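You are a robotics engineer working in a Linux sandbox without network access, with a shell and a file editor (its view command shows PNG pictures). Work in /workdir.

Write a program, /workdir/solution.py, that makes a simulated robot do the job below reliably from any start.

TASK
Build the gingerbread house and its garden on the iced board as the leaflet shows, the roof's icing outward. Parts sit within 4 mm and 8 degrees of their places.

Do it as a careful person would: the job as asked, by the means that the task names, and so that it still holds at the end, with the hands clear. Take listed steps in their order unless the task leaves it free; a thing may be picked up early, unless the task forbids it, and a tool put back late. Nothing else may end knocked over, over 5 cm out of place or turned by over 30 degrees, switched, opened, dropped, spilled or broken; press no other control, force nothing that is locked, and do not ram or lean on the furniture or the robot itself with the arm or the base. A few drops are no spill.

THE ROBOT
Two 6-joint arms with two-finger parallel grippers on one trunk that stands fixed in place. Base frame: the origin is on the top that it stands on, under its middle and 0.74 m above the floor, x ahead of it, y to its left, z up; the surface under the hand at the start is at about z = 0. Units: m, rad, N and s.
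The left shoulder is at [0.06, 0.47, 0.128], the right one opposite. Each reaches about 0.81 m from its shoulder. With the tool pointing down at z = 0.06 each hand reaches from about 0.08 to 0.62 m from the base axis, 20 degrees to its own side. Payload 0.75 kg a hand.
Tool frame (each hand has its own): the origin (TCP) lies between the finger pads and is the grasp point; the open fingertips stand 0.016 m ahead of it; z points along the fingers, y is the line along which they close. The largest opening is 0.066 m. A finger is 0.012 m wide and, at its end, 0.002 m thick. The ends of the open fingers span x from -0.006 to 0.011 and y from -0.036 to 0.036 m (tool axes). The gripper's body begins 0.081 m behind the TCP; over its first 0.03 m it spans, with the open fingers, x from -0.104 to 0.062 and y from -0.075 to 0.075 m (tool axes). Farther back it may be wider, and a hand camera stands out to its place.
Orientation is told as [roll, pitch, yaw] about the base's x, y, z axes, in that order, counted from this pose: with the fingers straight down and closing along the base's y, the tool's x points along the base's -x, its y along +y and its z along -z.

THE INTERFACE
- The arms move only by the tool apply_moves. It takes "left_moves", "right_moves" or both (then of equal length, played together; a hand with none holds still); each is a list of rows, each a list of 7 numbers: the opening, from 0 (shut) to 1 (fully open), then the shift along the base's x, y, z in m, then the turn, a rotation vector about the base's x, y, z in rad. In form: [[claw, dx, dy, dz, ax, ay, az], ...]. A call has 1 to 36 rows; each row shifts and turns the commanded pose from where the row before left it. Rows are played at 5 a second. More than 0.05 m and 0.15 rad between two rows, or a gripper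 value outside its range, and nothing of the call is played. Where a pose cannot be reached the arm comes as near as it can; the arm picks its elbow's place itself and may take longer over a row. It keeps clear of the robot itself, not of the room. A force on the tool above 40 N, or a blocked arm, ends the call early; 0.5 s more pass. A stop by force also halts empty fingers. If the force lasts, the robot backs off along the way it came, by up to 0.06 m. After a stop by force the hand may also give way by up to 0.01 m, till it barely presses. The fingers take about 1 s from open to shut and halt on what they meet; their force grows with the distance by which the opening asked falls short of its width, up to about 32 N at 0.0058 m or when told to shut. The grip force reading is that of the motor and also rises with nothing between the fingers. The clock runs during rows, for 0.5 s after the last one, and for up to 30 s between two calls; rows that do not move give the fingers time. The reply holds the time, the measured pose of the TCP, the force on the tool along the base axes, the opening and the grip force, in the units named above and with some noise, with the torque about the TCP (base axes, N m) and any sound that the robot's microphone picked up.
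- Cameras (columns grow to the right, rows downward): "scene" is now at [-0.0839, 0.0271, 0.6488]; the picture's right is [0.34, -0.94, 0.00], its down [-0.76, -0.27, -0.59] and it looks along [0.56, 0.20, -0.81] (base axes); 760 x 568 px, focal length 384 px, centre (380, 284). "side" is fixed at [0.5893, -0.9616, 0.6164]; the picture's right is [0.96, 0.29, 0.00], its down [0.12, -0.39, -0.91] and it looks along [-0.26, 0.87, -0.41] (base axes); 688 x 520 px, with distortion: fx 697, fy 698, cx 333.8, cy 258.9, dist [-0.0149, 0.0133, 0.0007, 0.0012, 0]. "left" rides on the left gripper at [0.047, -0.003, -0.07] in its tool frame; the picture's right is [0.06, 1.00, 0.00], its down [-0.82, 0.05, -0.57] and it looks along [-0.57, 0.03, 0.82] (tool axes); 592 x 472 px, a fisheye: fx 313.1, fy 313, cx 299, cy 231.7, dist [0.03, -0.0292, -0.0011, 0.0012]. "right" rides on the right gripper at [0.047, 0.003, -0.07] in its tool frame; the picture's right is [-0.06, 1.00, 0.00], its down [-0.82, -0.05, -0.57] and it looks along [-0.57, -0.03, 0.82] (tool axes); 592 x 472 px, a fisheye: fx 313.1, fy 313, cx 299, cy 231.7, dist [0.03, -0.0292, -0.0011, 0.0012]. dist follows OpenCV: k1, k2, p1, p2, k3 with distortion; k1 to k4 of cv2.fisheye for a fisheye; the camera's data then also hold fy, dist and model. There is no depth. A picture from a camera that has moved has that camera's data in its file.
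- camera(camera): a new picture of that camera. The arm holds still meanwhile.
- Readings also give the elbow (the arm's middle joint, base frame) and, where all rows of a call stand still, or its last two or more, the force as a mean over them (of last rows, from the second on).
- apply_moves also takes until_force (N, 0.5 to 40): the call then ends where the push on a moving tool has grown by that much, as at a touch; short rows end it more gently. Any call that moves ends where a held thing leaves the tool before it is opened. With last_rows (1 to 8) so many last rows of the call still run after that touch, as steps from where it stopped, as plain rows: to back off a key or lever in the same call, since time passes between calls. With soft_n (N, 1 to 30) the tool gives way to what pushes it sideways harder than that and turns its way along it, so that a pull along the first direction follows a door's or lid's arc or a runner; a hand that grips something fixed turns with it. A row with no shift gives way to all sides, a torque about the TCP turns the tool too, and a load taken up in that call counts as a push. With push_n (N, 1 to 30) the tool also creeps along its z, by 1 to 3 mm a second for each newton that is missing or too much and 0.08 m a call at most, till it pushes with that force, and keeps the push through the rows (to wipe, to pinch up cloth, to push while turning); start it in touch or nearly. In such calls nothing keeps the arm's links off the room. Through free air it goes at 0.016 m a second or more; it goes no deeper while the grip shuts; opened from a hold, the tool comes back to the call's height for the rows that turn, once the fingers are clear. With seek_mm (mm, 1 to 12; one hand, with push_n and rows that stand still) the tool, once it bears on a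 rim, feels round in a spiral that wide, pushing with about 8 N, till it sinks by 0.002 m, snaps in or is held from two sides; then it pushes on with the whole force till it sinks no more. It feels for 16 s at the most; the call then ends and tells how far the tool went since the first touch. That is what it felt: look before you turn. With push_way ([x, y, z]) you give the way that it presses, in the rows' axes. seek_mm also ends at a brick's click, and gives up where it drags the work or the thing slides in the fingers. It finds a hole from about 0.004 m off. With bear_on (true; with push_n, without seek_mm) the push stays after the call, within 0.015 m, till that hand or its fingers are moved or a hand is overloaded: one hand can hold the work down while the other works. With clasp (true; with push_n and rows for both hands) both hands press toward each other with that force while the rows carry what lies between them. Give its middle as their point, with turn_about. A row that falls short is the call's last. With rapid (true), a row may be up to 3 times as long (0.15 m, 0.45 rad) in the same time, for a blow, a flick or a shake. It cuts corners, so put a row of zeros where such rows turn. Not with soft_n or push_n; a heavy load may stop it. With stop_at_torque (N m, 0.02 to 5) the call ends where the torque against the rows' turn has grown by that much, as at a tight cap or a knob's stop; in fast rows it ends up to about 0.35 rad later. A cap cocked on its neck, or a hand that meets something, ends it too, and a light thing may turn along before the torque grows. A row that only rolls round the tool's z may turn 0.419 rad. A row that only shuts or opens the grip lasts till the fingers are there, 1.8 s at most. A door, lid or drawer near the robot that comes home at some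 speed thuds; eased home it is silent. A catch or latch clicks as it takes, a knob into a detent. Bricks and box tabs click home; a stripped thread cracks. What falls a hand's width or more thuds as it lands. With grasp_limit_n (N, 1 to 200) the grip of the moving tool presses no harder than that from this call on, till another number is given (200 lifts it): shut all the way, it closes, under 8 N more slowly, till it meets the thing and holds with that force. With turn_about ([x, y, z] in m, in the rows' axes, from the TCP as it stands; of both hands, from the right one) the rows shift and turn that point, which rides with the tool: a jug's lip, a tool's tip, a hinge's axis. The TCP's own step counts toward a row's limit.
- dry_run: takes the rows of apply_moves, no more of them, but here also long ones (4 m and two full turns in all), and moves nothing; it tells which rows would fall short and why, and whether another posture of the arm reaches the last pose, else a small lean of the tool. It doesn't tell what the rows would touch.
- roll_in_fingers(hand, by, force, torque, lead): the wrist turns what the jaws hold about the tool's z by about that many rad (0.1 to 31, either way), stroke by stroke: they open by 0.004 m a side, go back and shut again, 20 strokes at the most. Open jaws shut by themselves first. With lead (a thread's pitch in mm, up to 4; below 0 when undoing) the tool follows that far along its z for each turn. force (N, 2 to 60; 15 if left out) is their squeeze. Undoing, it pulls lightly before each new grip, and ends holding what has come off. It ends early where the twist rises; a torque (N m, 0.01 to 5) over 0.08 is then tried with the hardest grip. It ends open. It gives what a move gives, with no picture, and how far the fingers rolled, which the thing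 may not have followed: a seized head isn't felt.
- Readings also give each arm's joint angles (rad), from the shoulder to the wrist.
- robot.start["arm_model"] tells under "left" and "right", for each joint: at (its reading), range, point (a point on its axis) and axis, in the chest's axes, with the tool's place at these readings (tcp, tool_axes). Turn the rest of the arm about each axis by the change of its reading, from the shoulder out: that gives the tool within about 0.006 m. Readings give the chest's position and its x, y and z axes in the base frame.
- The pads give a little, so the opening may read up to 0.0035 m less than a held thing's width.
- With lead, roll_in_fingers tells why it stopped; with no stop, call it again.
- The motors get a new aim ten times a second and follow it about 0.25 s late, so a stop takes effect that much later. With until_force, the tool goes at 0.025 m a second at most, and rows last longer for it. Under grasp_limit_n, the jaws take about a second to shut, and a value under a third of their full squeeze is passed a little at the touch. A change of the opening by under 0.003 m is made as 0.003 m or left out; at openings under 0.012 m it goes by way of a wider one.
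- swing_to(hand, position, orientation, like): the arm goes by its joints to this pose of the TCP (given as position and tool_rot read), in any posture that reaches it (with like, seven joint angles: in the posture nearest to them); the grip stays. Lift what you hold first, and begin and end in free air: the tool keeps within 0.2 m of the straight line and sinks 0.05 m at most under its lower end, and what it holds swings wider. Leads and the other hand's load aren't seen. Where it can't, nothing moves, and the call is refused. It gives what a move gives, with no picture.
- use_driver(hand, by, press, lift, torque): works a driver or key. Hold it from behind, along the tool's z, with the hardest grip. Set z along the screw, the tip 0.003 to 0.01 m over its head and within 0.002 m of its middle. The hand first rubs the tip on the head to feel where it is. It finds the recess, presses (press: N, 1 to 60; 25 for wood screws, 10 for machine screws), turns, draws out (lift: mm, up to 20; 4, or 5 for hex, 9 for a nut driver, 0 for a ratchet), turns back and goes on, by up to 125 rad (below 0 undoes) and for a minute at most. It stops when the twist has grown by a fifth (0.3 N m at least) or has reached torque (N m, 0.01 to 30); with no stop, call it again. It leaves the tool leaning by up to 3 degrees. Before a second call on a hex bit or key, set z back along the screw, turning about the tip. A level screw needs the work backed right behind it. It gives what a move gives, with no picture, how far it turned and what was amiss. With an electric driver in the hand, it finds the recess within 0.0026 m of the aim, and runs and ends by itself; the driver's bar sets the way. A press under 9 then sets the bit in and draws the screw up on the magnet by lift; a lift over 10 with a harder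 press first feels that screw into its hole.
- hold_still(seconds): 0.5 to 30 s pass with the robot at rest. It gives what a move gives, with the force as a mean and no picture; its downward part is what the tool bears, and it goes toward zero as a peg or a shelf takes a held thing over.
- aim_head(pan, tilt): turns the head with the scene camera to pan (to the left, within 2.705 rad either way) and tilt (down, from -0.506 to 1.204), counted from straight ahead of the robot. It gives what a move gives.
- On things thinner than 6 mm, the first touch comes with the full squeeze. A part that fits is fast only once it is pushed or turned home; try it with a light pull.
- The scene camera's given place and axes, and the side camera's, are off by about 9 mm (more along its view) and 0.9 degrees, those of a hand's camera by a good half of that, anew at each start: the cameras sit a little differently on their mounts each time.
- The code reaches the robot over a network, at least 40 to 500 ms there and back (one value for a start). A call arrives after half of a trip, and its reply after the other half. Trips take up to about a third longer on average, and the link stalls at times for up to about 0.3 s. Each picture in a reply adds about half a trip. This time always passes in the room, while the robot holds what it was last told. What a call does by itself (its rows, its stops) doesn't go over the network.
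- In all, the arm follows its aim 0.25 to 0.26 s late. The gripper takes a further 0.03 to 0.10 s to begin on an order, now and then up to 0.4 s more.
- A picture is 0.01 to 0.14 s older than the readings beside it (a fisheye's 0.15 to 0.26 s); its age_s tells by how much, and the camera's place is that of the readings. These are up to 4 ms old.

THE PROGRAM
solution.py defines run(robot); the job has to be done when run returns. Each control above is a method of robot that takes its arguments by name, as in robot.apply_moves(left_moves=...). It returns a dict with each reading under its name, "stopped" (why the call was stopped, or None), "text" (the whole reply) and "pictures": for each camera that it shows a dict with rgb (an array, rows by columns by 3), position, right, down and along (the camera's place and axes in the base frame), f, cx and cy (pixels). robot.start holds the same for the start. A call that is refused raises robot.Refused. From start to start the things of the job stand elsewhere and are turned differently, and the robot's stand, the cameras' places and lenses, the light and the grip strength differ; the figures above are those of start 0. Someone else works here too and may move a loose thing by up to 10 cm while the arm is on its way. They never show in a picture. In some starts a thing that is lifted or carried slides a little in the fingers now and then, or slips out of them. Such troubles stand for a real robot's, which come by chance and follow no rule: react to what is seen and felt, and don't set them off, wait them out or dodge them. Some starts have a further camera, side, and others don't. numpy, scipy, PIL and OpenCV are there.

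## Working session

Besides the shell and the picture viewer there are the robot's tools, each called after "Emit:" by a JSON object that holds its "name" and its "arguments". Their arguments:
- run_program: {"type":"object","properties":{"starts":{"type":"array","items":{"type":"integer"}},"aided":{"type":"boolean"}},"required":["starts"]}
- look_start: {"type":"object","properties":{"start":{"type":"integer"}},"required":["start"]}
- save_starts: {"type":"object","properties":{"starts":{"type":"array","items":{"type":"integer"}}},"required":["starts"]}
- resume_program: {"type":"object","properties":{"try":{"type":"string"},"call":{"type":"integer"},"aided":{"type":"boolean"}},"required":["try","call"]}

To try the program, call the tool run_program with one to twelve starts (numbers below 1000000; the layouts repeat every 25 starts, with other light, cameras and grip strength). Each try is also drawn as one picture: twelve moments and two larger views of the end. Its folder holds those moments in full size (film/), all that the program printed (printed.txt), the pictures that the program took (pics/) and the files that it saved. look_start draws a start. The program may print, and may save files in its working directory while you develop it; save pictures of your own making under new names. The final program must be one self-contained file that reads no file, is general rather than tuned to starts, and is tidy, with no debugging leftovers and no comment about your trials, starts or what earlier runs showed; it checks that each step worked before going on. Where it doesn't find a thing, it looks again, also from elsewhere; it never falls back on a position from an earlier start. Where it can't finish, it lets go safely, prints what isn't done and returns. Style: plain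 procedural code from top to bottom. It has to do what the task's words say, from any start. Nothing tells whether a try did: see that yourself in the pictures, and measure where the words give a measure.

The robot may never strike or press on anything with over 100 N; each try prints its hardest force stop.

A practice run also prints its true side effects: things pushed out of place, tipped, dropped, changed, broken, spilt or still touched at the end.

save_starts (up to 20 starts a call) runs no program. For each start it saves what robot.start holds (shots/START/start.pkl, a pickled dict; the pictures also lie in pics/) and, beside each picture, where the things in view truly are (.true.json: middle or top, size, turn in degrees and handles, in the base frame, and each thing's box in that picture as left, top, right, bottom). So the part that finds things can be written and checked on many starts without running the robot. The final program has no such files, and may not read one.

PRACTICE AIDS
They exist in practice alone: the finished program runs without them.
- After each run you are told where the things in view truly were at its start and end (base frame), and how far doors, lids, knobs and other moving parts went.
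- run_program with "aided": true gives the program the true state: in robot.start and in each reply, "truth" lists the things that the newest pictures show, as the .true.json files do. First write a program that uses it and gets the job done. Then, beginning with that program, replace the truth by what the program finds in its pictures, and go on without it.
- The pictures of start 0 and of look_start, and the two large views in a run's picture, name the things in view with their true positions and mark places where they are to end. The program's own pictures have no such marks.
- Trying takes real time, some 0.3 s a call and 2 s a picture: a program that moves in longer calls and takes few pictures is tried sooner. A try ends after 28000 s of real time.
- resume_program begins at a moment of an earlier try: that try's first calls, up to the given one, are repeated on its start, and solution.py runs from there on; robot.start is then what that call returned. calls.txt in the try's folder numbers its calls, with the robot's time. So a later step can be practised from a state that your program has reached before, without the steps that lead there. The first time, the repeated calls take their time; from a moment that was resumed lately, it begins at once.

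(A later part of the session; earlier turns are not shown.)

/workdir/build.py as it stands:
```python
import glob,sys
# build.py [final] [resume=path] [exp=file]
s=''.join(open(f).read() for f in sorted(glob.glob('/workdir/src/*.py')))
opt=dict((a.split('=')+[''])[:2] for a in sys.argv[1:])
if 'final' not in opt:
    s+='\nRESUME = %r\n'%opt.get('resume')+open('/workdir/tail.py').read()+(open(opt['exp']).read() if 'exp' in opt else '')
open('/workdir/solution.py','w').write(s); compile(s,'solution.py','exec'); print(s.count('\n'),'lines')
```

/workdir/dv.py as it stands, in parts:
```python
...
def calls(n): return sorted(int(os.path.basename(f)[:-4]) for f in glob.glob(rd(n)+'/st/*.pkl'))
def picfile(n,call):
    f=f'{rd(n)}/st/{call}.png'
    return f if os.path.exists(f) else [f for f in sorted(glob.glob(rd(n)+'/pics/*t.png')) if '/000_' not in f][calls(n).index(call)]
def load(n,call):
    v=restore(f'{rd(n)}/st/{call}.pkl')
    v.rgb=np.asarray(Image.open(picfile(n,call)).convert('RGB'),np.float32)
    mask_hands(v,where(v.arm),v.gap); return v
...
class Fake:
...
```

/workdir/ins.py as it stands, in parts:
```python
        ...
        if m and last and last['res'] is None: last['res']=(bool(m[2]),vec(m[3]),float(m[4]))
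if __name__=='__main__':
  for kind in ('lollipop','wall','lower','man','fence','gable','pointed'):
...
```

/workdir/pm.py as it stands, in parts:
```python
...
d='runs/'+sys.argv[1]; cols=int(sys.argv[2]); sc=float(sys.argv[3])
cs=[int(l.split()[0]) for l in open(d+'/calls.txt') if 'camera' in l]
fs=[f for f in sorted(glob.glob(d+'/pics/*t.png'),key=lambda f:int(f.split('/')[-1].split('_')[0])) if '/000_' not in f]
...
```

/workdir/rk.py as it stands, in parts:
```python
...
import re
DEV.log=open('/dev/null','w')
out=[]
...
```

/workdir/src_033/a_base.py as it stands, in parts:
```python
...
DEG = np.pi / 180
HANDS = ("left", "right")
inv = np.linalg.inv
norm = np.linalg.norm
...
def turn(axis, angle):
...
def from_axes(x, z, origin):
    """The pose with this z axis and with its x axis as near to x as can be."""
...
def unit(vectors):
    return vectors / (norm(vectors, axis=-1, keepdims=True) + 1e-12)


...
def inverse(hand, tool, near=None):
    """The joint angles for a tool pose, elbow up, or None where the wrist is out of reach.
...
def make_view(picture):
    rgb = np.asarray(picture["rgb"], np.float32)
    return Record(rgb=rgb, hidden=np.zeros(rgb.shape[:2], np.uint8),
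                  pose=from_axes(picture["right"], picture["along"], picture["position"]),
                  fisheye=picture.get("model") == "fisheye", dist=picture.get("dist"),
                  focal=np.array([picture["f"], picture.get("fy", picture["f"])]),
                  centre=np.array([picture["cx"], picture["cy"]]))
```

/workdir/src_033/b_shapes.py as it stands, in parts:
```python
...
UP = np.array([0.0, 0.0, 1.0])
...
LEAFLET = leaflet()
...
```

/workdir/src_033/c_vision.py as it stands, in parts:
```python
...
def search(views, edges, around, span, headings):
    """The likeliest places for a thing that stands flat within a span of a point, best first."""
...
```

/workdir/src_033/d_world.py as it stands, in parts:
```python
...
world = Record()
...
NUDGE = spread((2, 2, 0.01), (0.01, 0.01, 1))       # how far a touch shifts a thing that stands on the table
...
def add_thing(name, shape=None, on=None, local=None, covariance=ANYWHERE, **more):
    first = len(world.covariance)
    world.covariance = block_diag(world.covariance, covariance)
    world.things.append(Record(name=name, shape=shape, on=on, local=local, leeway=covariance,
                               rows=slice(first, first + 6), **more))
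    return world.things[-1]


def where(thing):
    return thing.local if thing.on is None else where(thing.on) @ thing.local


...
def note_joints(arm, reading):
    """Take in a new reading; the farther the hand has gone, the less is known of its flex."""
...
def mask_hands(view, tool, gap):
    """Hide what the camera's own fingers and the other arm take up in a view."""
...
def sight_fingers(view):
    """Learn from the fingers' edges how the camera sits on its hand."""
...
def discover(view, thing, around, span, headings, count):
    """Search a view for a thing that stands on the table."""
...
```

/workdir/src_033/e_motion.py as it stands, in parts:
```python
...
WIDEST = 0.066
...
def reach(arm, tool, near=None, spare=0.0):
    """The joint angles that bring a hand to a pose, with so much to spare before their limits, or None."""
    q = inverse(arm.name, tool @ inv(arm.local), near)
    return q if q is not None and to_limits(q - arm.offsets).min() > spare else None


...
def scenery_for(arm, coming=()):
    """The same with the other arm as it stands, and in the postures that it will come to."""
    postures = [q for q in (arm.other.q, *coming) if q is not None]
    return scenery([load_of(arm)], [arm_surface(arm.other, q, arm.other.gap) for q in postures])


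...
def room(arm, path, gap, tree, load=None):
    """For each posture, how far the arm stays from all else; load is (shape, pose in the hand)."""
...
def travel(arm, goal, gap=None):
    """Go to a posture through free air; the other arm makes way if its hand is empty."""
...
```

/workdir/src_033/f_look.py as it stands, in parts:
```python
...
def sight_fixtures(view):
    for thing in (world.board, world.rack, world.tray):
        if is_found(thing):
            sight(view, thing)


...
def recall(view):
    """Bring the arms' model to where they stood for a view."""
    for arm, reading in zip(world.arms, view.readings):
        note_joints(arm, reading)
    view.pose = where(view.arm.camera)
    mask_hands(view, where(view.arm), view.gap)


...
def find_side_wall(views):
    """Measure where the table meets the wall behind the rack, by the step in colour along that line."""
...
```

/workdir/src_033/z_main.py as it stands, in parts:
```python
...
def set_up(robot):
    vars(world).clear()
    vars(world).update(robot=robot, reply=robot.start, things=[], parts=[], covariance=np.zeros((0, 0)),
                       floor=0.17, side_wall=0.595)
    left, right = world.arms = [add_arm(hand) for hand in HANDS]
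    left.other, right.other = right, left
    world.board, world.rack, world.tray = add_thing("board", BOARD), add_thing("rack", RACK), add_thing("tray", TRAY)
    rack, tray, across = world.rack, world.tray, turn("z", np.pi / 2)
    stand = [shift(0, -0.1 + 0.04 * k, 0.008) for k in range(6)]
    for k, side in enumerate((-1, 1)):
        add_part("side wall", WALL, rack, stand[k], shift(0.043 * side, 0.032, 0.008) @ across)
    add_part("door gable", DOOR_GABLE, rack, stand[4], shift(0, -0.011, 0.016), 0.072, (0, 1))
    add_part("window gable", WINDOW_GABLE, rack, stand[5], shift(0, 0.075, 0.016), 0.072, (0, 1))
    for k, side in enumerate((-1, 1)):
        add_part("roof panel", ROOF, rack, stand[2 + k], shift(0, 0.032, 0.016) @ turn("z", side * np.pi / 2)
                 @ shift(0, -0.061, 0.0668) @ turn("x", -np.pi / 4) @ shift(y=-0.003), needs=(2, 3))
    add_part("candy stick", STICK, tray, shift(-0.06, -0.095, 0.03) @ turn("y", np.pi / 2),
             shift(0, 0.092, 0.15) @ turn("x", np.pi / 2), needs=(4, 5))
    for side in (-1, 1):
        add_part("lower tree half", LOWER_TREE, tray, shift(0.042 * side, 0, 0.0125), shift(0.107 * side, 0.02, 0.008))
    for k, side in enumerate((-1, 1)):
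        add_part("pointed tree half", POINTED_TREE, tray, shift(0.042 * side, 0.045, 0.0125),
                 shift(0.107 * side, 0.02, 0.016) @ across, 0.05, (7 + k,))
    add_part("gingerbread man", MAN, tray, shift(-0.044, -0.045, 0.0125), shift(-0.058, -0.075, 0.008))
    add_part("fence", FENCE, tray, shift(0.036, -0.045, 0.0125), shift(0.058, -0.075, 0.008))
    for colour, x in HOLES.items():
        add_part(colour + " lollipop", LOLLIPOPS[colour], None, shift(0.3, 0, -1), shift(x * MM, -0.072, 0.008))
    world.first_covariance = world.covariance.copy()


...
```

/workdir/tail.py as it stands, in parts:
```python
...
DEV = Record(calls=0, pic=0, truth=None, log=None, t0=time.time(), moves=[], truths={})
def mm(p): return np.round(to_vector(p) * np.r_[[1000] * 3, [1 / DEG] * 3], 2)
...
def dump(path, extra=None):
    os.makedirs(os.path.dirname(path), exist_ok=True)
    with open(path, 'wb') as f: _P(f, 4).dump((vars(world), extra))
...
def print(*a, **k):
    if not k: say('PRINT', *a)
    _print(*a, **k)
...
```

View /workdir/runs/033_start74612/film.png

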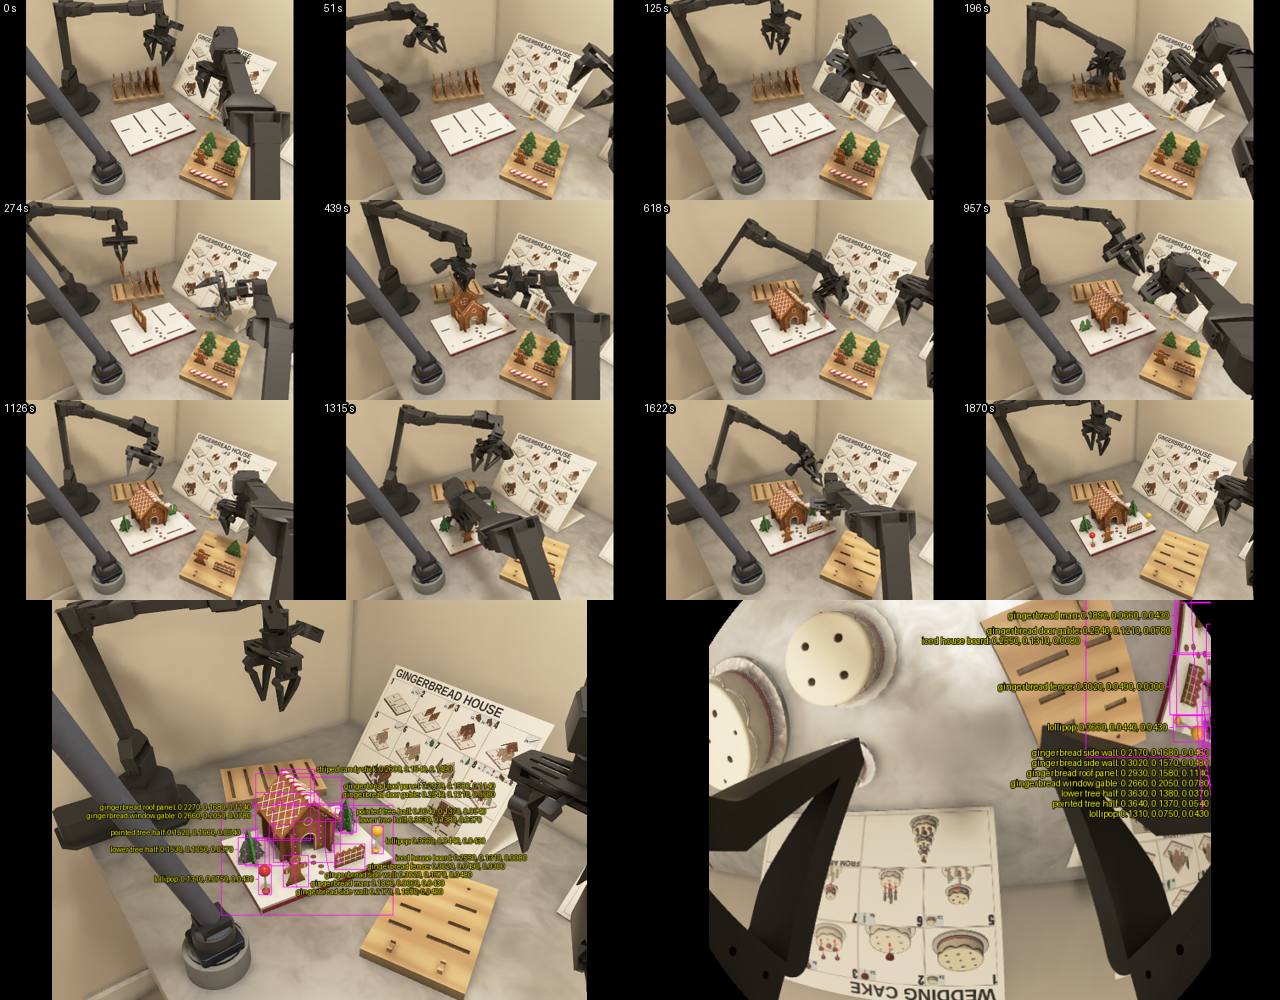

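```bash
cd /workdir && cat > rp.py <<'E'
# replay of the survey of a final-build run from its pictures
from dv import *
def run_pics(d):
    cs=[int(l.split()[0]) for l in open(d+'/calls.txt') if 'camera' in l]
    fs=[f for f in sorted(glob.glob(d+'/pics/*t.png'),key=lambda f:int(f.split('/')[-1].split('_')[0])) if '/000_' not in f]
    return list(zip(cs,fs))
def pic(f): return dict(json.load(open(f[:-4]+'.json')),rgb=np.asarray(Image.open(f).convert('RGB')))
def view_of(c,f,gap=WIDEST,other_home=True):
    arm=world.arms['right' in f]; v=make_view(pic(f))
    if other_home: note_joints(arm.other,arm.other.home)
    note_joints(arm,inverse(arm.name,v.pose@inv(arm.mount))); arm.gap=gap
    v.arm,v.readings,v.gap,v.call=arm,[e.reading for e in world.arms],gap,c; v.pose=where(arm.camera); mask_hands(v,where(arm),gap); arm.view=v; return v
def replay_survey(d):
    set_up(Fake(0)); ps=run_pics(d); views=[]
    for (c,f),(thing,near) in zip(ps,((world.board,(.27,.18)),(world.rack,(.33,.46)),(world.tray,(.3,-.12)))):
        v=view_of(c,f); sight_fingers(v); discover(v,thing,np.array(near),.15,np.arange(120)*3*DEG,120); views.append(v)
    for k,(c,f) in enumerate(ps[3:15]):
        v=view_of(c,f,(WIDEST,.04,WIDEST)[k%3]); sight_fingers(v); sight_fixtures(v); views.append(v)
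    world.covariance=world.first_covariance.copy()
    for v in views: recall(v); sight_fingers(v); sight_fixtures(v)
    for v in views[::-1]: recall(v)
    find_side_wall(views); world.floor=0
    for near in ((0.56, 0.15), (0.6, -0.3)):
        add_thing("leaflet", LEAFLET, None, search(views, LEAFLET.edges, np.array(near), 0.15, np.arange(-108, -70, 3) * DEG)[0], NUDGE)
    return views,ps
if __name__=='__main__':
    DEV.log=open('/dev/null','w')
    d='runs/'+sys.argv[1]; views,ps=replay_survey(d)
    print('side wall',world.side_wall,[mm(where(t))[[0,1,5]] for t in (world.board,world.rack,world.tray)],[a.offsets/DEG for a in world.arms])
    dump('/workdir/rp_%s.pkl'%sys.argv[1])
    np.set_printoptions(precision=2)
    for c,f in ps:
        if 'left' in f and len(sys.argv)>2 and int(sys.argv[2])<=c<=int(sys.argv[3]):
            v=view_of(c,f); q=v.arm.q; print(c,q,'heel',.47+.3*np.sin(q[1])*np.sin(q[0]))
E
python3 rp.py 033_start74612 270 340 & python3 rp.py 033_start63510; wait
```

```text
side wall 0.6420000000000001 [array([300. , 170.6,  12.8]), array([295.1, 420.5, -99.5]), array([ 264.6, -148.4,  -85. ])] [array([ 1.1, -0.4,  0.4, -1.5,  0.9, -2.8]), array([ 0.4,  0.1,  0.3, -0.4, -0.5, -2.6])]
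side wall 0.5920000000000001 [array([253.2, 130.6,  -8.2]), array([ 345.4,  396.8, -112.1]), array([ 320.4, -147.8,  -66. ])] [array([-0.8,  0. ,  0.2,  1.1, -0.6, -4. ]), array([-1.9, -0.2, -0.1,  3.1,  3.5, -0.6])]
270 [-0.83  0.68  1.21 -1.05  1.27  0.61] heel 0.3303615407674395
272 [-0.63  0.14  1.84 -1.22  1.22 -0.17] heel 0.44463232509850803
274 [-0.63  0.14  1.84 -1.22  1.22 -0.17] heel 0.4449923496217716
276 [-0.66  0.67  1.37 -1.33  1.42 -0.38] heel 0.35627085581975765
278 [-0.88  0.66  1.05 -0.89  1.33  0.02] heel 0.3283588448703807
281 [-1.34  0.73  1.06  0.13  0.84 -0.26] heel 0.2753600611379535
287 [-1.34  0.84  0.96  0.14  0.83 -0.26] heel 0.25258455283926406
299 [-0.71 -0.2   2.03 -0.49  1.07  1.2 ] heel 0.5090235421726745
309 [-0.66 -0.25  2.03 -0.48  1.14  1.2 ] heel 0.515866686981036
315 [-0.76  0.72  1.17 -1.01  1.28  0.39] heel 0.3339036124103966
318 [-1.17  0.78  0.82  0.01  1.27 -0.02] heel 0.27523903466513466
323 [-1.17  0.87  0.79 -0.    1.21 -0.01] heel 0.25953706694336925
335 [-1.42  0.06  2.06  0.19  1.12 -1.36] heel 0.4513501559602543
```

```bash
cd /workdir && ls runs/009_start0 runs/010_start0; cat > t12.py <<'E'
from dv import *
np.set_printoptions(precision=3)
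W={6:.692,8:.692,11:.692,16:.746,12:.592,21:.692,22:.692,24:.692}
rows=[]
for d in sorted(glob.glob('runs/0*/moves.pkl')):
    s=int(d.split('start')[1].split('/')[0]); w=W.get(s%25,.644)
    try: mv=pickle.load(open(d,'rb'))
    except Exception: continue
    for m in mv:
        if m[1]=='left':
            q=m[5]; rows.append((w-(.47+.3*np.sin(q[1])*np.sin(q[0])),d[5:-10],m[0],q[:3],m[4][:3],m[6]))
rows.sort(key=lambda r:r[0])
seen={}
for r in rows[:200]:
    seen[r[1]]=seen.get(r[1],0)+1
    if seen[r[1]]<4: print(round(r[0],3),*r[1:])
E
python3 t12.py | head -50
```

```text
runs/009_start0:
calls.txt
film
film.png
log.txt
moves.pkl
pics
printed.txt
solution.py
st

runs/010_start0:
calls.txt
film
film.png
log.txt
moves.pkl
pics
printed.txt
solution.py
st
-0.11 010_start0 20 [ 4.59  -1.267  2.417] [ 1.24  -1.306  2.438] [0.3, 1.8, 5.8]
0.013 009_start0 15 [-1.4   -0.574  2.083] [-1.556 -0.9    2.247] [-1.3, 3.0, -4.2]
0.04 025_start0 10 [-1.668 -0.467  2.663] [-1.669 -0.464  2.646] [1.7, -0.2, -5.5]
0.04 023_start138 403 [-0.823 -0.655  2.769] [-0.831 -0.667  2.767] [10.5, -4.7, -2.3]
0.044 025_start0 26 [-1.668 -0.451  2.659] [-1.669 -0.458  2.644] [1.7, -0.2, -5.3]
0.044 025_start0 22 [-1.673 -0.45   2.646] [-1.672 -0.459  2.646] [-1.3, -6.4, -0.5]
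0.045 016_start42 631 [-1.378 -0.454  2.457] [-1.378 -0.464  2.444] [-0.2, -0.2, -5.2]
0.045 023_start138 430 [-0.687 -0.743  2.788] [-0.692 -0.772  2.771] [14.4, -14.1, -14.9]
0.046 023_start138 402 [-0.79  -0.643  2.752] [-0.785 -0.641  2.749] [1.3, 1.1, 4.5]
0.046 032_start8913 444 [-1.086 -0.502  2.526] [-1.076 -0.515  2.511] [-0.2, -1.7, -6.8]
0.047 019_start37 291 [-1.478 -0.254  1.771] [-1.689 -0.109  2.195] [0.7, -1.2, -6.3]
0.05 016_start30 1307 [-0.802 -0.612  2.309] [-0.8   -0.627  2.295] [-0.8, 0.9, -6.9]
0.051 023_start1510 76 [-0.948 -0.529  2.303] [-0.95  -0.538  2.289] [0.2, -1.4, -7.2]
0.052 019_start37 705 [-1.649 -0.236  1.77 ] [-0.602 -0.201  1.66 ] [2.2, 7.1, -5.4]
0.054 030_start7510 70 [-1.    -0.497  2.292] [-0.997 -0.502  2.276] [-0.7, 1.4, -5.3]
0.055 016_start30 1042 [-0.874 -0.543  2.224] [-0.876 -0.554  2.211] [-0.7, -0.6, -6.5]
0.056 023_start1614 673 [-1.028 -0.476  1.908] [-1.031 -0.487  1.889] [1.9, -1.5, -3.5]
0.056 019_start37 18 [-1.204 -0.237  1.9  ] [-1.206 -0.254  1.901] [3.5, -9.1, 3.9]
0.057 019_start35 54 [-1.051 -0.465  2.024] [-1.048 -0.475  2.01 ] [-0.3, -1.1, -5.8]
0.059 032_start8913 422 [-1.058 -0.457  2.452] [-1.056 -0.457  2.462] [0.6, 0.4, 4.4]
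0.06 030_start7407 272 [-0.581 -0.768  2.355] [-0.571 -0.774  2.349] [4.6, -2.8, 4.8]
0.06 032_start8913 423 [-1.101 -0.44   2.558] [-1.096 -0.443  2.561] [1.3, 0.0, 5.3]
0.061 023_start1205 642 [-1.265 -0.406  2.334] [-1.258 -0.406  2.351] [0.2, -0.4, 5.1]
0.061 029_start5604 382 [-1.074 -0.442  1.463] [-1.524 -0.2    1.674] [-0.6, -1.7, -3.2]
0.061 029_start5478 290 [-1.028 -0.454  2.085] [-1.037 -0.462  2.077] [4.2, -5.6, 3.4]
0.062 032_start8723 389 [-0.629 -0.691  2.704] [-0.616 -0.699  2.686] [0.4, -3.9, -6.4]
0.062 027_start138 58 [-0.626 -0.688  2.309] [-0.625 -0.694  2.293] [-0.6, 0.4, -5.2]
0.062 030_start7205 574 [-1.566 -0.381  2.618] [-1.566 -0.38   2.616] [-0.2, -7.4, 2.1]
0.063 019_start43 479 [-0.969 -0.467  1.987] [-0.97  -0.475  1.973] [-1.5, 1.8, -5.1]
0.063 030_start7818 296 [-1.354 -0.39   2.447] [-1.35  -0.387  2.44 ] [-0.6, -0.9, 4.4]
0.063 029_start5859 767 [-1.189 -0.411  2.475] [-1.181 -0.42   2.47 ] [2.1, -7.9, 0.1]
0.063 030_start7613 434 [-1.181 -0.412  2.431] [-1.18  -0.413  2.435] [0.0, -1.8, 4.4]
0.063 029_start5604 631 [-1.111 -0.425  1.971] [-1.112 -0.438  1.966] [1.9, -6.7, 5.4]
0.063 029_start6112 22 [-1.311 -0.204  1.732] [-1.312 -0.208  1.716] [-1.6, 5.4, -4.5]
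0.063 023_start1205 365 [-0.989 -0.457  1.927] [-0.518  0.159  1.59 ] [2.9, -2.0, -3.1]
0.064 032_start8723 362 [-0.734 -0.582  2.675] [-0.745 -0.588  2.673] [3.6, -0.3, 1.7]
0.064 029_start6112 21 [-1.257 -0.205  1.748] [-1.312 -0.208  1.716] [-2.3, 5.9, -4.7]
0.064 027_start138 483 [-0.78  -0.549  2.48 ] [-0.78  -0.551  2.483] [0.3, 2.2, 4.2]
0.064 029_start5478 550 [-1.016 -0.446  2.543] [-1.031 -0.456  2.542] [4.8, -6.1, 0.6]
0.064 023_start1718 622 [-0.936 -0.471  2.284] [-0.931 -0.489  2.287] [4.2, -5.7, 1.7]
0.064 030_start7613 470 [-0.703 -0.6    2.565] [-0.703 -0.598  2.562] [2.3, 0.7, 3.4]
0.065 029_start6112 361 [-0.768 -0.28   1.98 ] [-0.772 -0.297  1.96 ] [0.0, -1.2, -4.6]
0.065 032_start9217 507 [-0.936 -0.469  2.569] [-0.937 -0.482  2.567] [3.4, -5.0, 1.2]
0.065 023_start1306 660 [-1.18  -0.603  2.427] [-1.192 -0.603  2.426] [0.0, 0.0, 4.2]
0.065 032_start8505 518 [-1.435 -0.375  2.24 ] [-1.447 -0.393  2.23 ] [0.0, 0.7, -6.8]
0.065 030_start7613 454 [-1.156 -0.408  2.444] [-1.158 -0.419  2.427] [0.0, -0.7, -6.2]
0.065 029_start5352 604 [-1.128 -0.413  2.329] [-1.267 -0.382  2.466] [3.9, -8.3, 2.1]
0.065 032_start8421 633 [-1.197 -0.595  2.644] [-1.196 -0.608  2.649] [3.5, -7.6, 3.2]
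0.065 030_start7818 295 [-1.041 -0.433  1.843] [-1.35  -0.387  2.44 ] [0.1, -0.5, 3.8]
0.065 023_start1306 776 [-1.355 -0.563  2.29 ] [-1.362 -0.571  2.271] [1.4, -0.2, -6.0]Exception ignored on flushing sys.stdout:
BrokenPipeError: [Errno 32] Broken pipe
```

```bash
cd /workdir && cp solution.py final_033.py && cat > solution.py <<'E'
def run(robot):
    print(robot.start["text"])
    robot.aim_head(pan=1.35, tilt=0.55)
    robot.camera(camera="scene")
    robot.camera(camera="left")
E
```

```text
(no output)
```

Emit:
{"name": "resume_program", "arguments": {"try": "033_start74612", "call": 311}}

```text
start 74612: the program crashed; ended at 686 s after 1 calls; force stops 0; side effects: none; picture: runs/034_start74612/film.png
truly, at the start (base frame, m): iced house board middle [0.255, 0.132, 0.008], turned -7.0 degrees; gingerbread side wall middle [0.251, 0.435, 0.048], turned -111.0 degrees; gingerbread roof panel middle [0.325, 0.406, 0.05], turned -111.0 degrees; gingerbread door gable middle [0.4, 0.377, 0.07], turned -111.0 degrees; lower tree half middle [0.308, -0.108, 0.042], turned -65.0 degrees; pointed tree half middle [0.349, -0.089, 0.051], turned -65.0 degrees; gingerbread side wall middle [0.288, 0.42, 0.048], turned -111.0 degrees; gingerbread roof panel middle [0.362, 0.391, 0.05], turned -111.0 degrees; gingerbread window gable middle [0.437, 0.362, 0.07], turned -111.0 degrees; lower tree half middle [0.344, -0.184, 0.042], turned -65.0 degrees; pointed tree half middle [0.385, -0.165, 0.051], turned -65.0 degrees; gingerbread man middle [0.267, -0.125, 0.047], turned -65.0 degrees; gingerbread fence middle [0.3, -0.197, 0.034], turned -65.0 degrees; lollipop middle [0.406, 0.117, 0.009], turned 177.0 degrees; lollipop middle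 [0.477, 0.047, 0.009], turned 27.0 degrees; striped candy stick middle [0.24, -0.186, 0.03], turned -65.0 degrees
truly, at the end (base frame, m): iced house board middle [0.255, 0.131, 0.008], turned -7.0 degrees; gingerbread side wall middle [0.217, 0.168, 0.048], turned 82.0 degrees; gingerbread roof panel middle [0.227, 0.168, 0.114], turned -98.0 degrees; gingerbread door gable middle [0.254, 0.12, 0.078], turned -8.0 degrees; lower tree half middle [0.309, -0.107, 0.042], turned -65.0 degrees; pointed tree half middle [0.35, -0.089, 0.051], turned -65.0 degrees; gingerbread side wall middle [0.302, 0.157, 0.048], turned -98.0 degrees; gingerbread roof panel middle [0.293, 0.158, 0.114], turned 82.0 degrees; gingerbread window gable middle [0.266, 0.205, 0.078], turned 173.0 degrees; lower tree half middle [0.344, -0.184, 0.042], turned -65.0 degrees; pointed tree half middle [0.385, -0.165, 0.051], turned -65.0 degrees; gingerbread man middle [0.267, -0.124, 0.047], turned -65.0 degrees; gingerbread fence middle [0.301, -0.197, 0.034], turned -65.0 degrees; lollipop middle [0.406, 0.117, 0.009], turned 177.0 degrees; lollipop middle [0.477, 0.047, 0.009], turned 27.0 degrees; striped candy stick middle [0.26, 0.164, 0.149], turned -98.0 degrees
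time: 685.4
left_position: [0.2429, 0.2764, 0.2489]
left_tool_rot: [0.031, -0.642, -1.49]
left_ft_force: [-3.8, 3.1, -2.3]
left_wrist_torque: [0.14, 0.21, -0.15]
left_finger_gap: 0.0657
left_grip_force: 0.1
left_joint angles: [0.422, -0.588, 0.0, 2.164, 0.567, 1.246, -1.157]
left_elbow: [-0.0471, 0.518, 0.4111]
right_position: [0.2619, 0.0394, 0.2302]
right_tool_rot: [1.084, -0.117, 0.227]
right_ft_force: [2.1, 2.4, 1.7]
right_wrist_torque: [-0.11, -0.02, 0.2]
right_finger_gap: 0.066
right_grip_force: 0.0
right_joint angles: [0.967, 0.206, 0.0, 1.658, 1.169, 0.733, -0.038]
right_elbow: [0.1279, -0.372, 0.4101]
left joints allow a turn about the tool's z of: [1.745, -4.189]
the left upper arm leant on something, up to 20 N
chest position: [-0.0001, 0.0001, 0.128]
chest axes: [[1.0, 0.0, 0.0], [0.0, 1.0, 0.0], [0.0, 0.0, 1.0]]
stops so far: 1
stopped in row 7 (left hand): the arm was blocked (upper arm on something outside); the commanded pose is now the measured one
Traceback (most recent call last):
  File "solution.py", line 3, in run
    robot.aim_head(pan=1.35, tilt=0.55)
    ~~~~~~~~~~~~~~^^^^^^^^^^^^^^^^^^^^^
Refused: no such method
```

```bash
cd /workdir && python3 build.py final && cat >> solution.py <<'E'


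def run(robot):
    print(list(robot.start["pictures"]))
    robot.start["pictures"] = {h: robot.camera(camera=h)["pictures"][h] for h in HANDS}
    set_up(robot)
    world.floor = 0.17
    arm = world.arms[1]
    for eye in ((0.25, -0.02, 0.42), (0.2, -0.05, 0.5)):
        best = None
        for roll in range(0, 360, 15):
            way = unit(np.array((-0.12, 0.56, 0.38)) - eye)
            pose = from_axes(UP, way, eye) @ turn("z", roll * DEG) @ turn("x", -12 * DEG)
            q = reach(arm, pose @ inv(arm.camera.local))
            if q is not None and room(arm, [q], WIDEST, scenery_for(arm))[0] > 0.02 and (best is None or norm(q - arm.q) < norm(best - arm.q)):
                best = q
        if best is not None:
            travel(arm, best, WIDEST)
            robot.camera(camera="right")
E
```

```text
2191 lines
```

Emit:
{"name": "resume_program", "arguments": {"try": "033_start74612", "call": 311}}

```text
start 74612: the program ran to its end; ended at 693 s after 8 calls; force stops 0; side effects: none; picture: runs/035_start74612/film.png
truly, at the start (base frame, m): iced house board middle [0.255, 0.132, 0.008], turned -7.0 degrees; gingerbread side wall middle [0.251, 0.435, 0.048], turned -111.0 degrees; gingerbread roof panel middle [0.325, 0.406, 0.05], turned -111.0 degrees; gingerbread door gable middle [0.4, 0.377, 0.07], turned -111.0 degrees; lower tree half middle [0.308, -0.108, 0.042], turned -65.0 degrees; pointed tree half middle [0.349, -0.089, 0.051], turned -65.0 degrees; gingerbread side wall middle [0.288, 0.42, 0.048], turned -111.0 degrees; gingerbread roof panel middle [0.362, 0.391, 0.05], turned -111.0 degrees; gingerbread window gable middle [0.437, 0.362, 0.07], turned -111.0 degrees; lower tree half middle [0.344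, -0.184, 0.042], turned -65.0 degrees; pointed tree half middle [0.385, -0.165, 0.051], turned -65.0 degrees; gingerbread man middle [0.267, -0.125, 0.047], turned -65.0 degrees; gingerbread fence middle [0.3, -0.197, 0.034], turned -65.0 degrees; lollipop middle [0.406, 0.117, 0.009], turned 177.0 degrees; lollipop middle [0.477, 0.047, 0.009], turned 27.0 degrees; striped candy stick middle [0.24, -0.186, 0.03], turned -65.0 degrees
truly, at the end (base frame, m): iced house board middle [0.255, 0.131, 0.008], turned -7.0 degrees; gingerbread side wall middle [0.217, 0.168, 0.048], turned 82.0 degrees; gingerbread roof panel middle [0.227, 0.168, 0.114], turned -98.0 degrees; gingerbread door gable middle [0.254, 0.12, 0.078], turned -8.0 degrees; lower tree half middle [0.309, -0.107, 0.042], turned -65.0 degrees; pointed tree half middle [0.35, -0.089, 0.051], turned -65.0 degrees; gingerbread side wall middle [0.302, 0.157, 0.048], turned -98.0 degrees; gingerbread roof panel middle [0.293, 0.158, 0.114], turned 82.0 degrees; gingerbread window gable middle [0.266, 0.205, 0.078], turned 173.0 degrees; lower tree half middle [0.344, -0.184, 0.042], turned -65.0 degrees; pointed tree half middle [0.385, -0.165, 0.051], turned -65.0 degrees; gingerbread man middle [0.267, -0.124, 0.047], turned -65.0 degrees; gingerbread fence middle [0.301, -0.197, 0.034], turned -65.0 degrees; lollipop middle [0.406, 0.117, 0.009], turned 177.0 degrees; lollipop middle [0.477, 0.047, 0.009], turned 27.0 degrees; striped candy stick middle [0.26, 0.164, 0.149], turned -98.0 degrees
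[]
```

```bash
cd /workdir && ls runs/035_start74612/pics runs/033_start74612/pics | head -24; python3 - <<'E'
import glob,cv2,numpy as np
fs=sorted(glob.glob('/workdir/runs/035_start74612/pics/*.png'))[-4:]+['/workdir/runs/033_start74612/pics/000_scene.png']+glob.glob('/workdir/runs/033_start74612/pics/000_side.png')
ims=[cv2.resize(cv2.imread(f),(592,472)) for f in fs]
while len(ims)%3: ims.append(ims[0]*0)
cv2.imwrite('/workdir/v/a.png',np.vstack([np.hstack(ims[i:i+3]) for i in range(0,len(ims),3)]))
E
```

```text
runs/033_start74612/pics:
000_left.json
000_left.png
000_right.json
000_right.png
000_scene.json
000_scene.png
000_side.json
000_side.png
007_left.json
007_left.png
010_left.json
010_left.png
012_right.json
012_right.png
015_left.json
015_left.png
020_left.json
020_left.png
023_left.json
023_left.png
025_left.json
025_left.png
029_left.json
```

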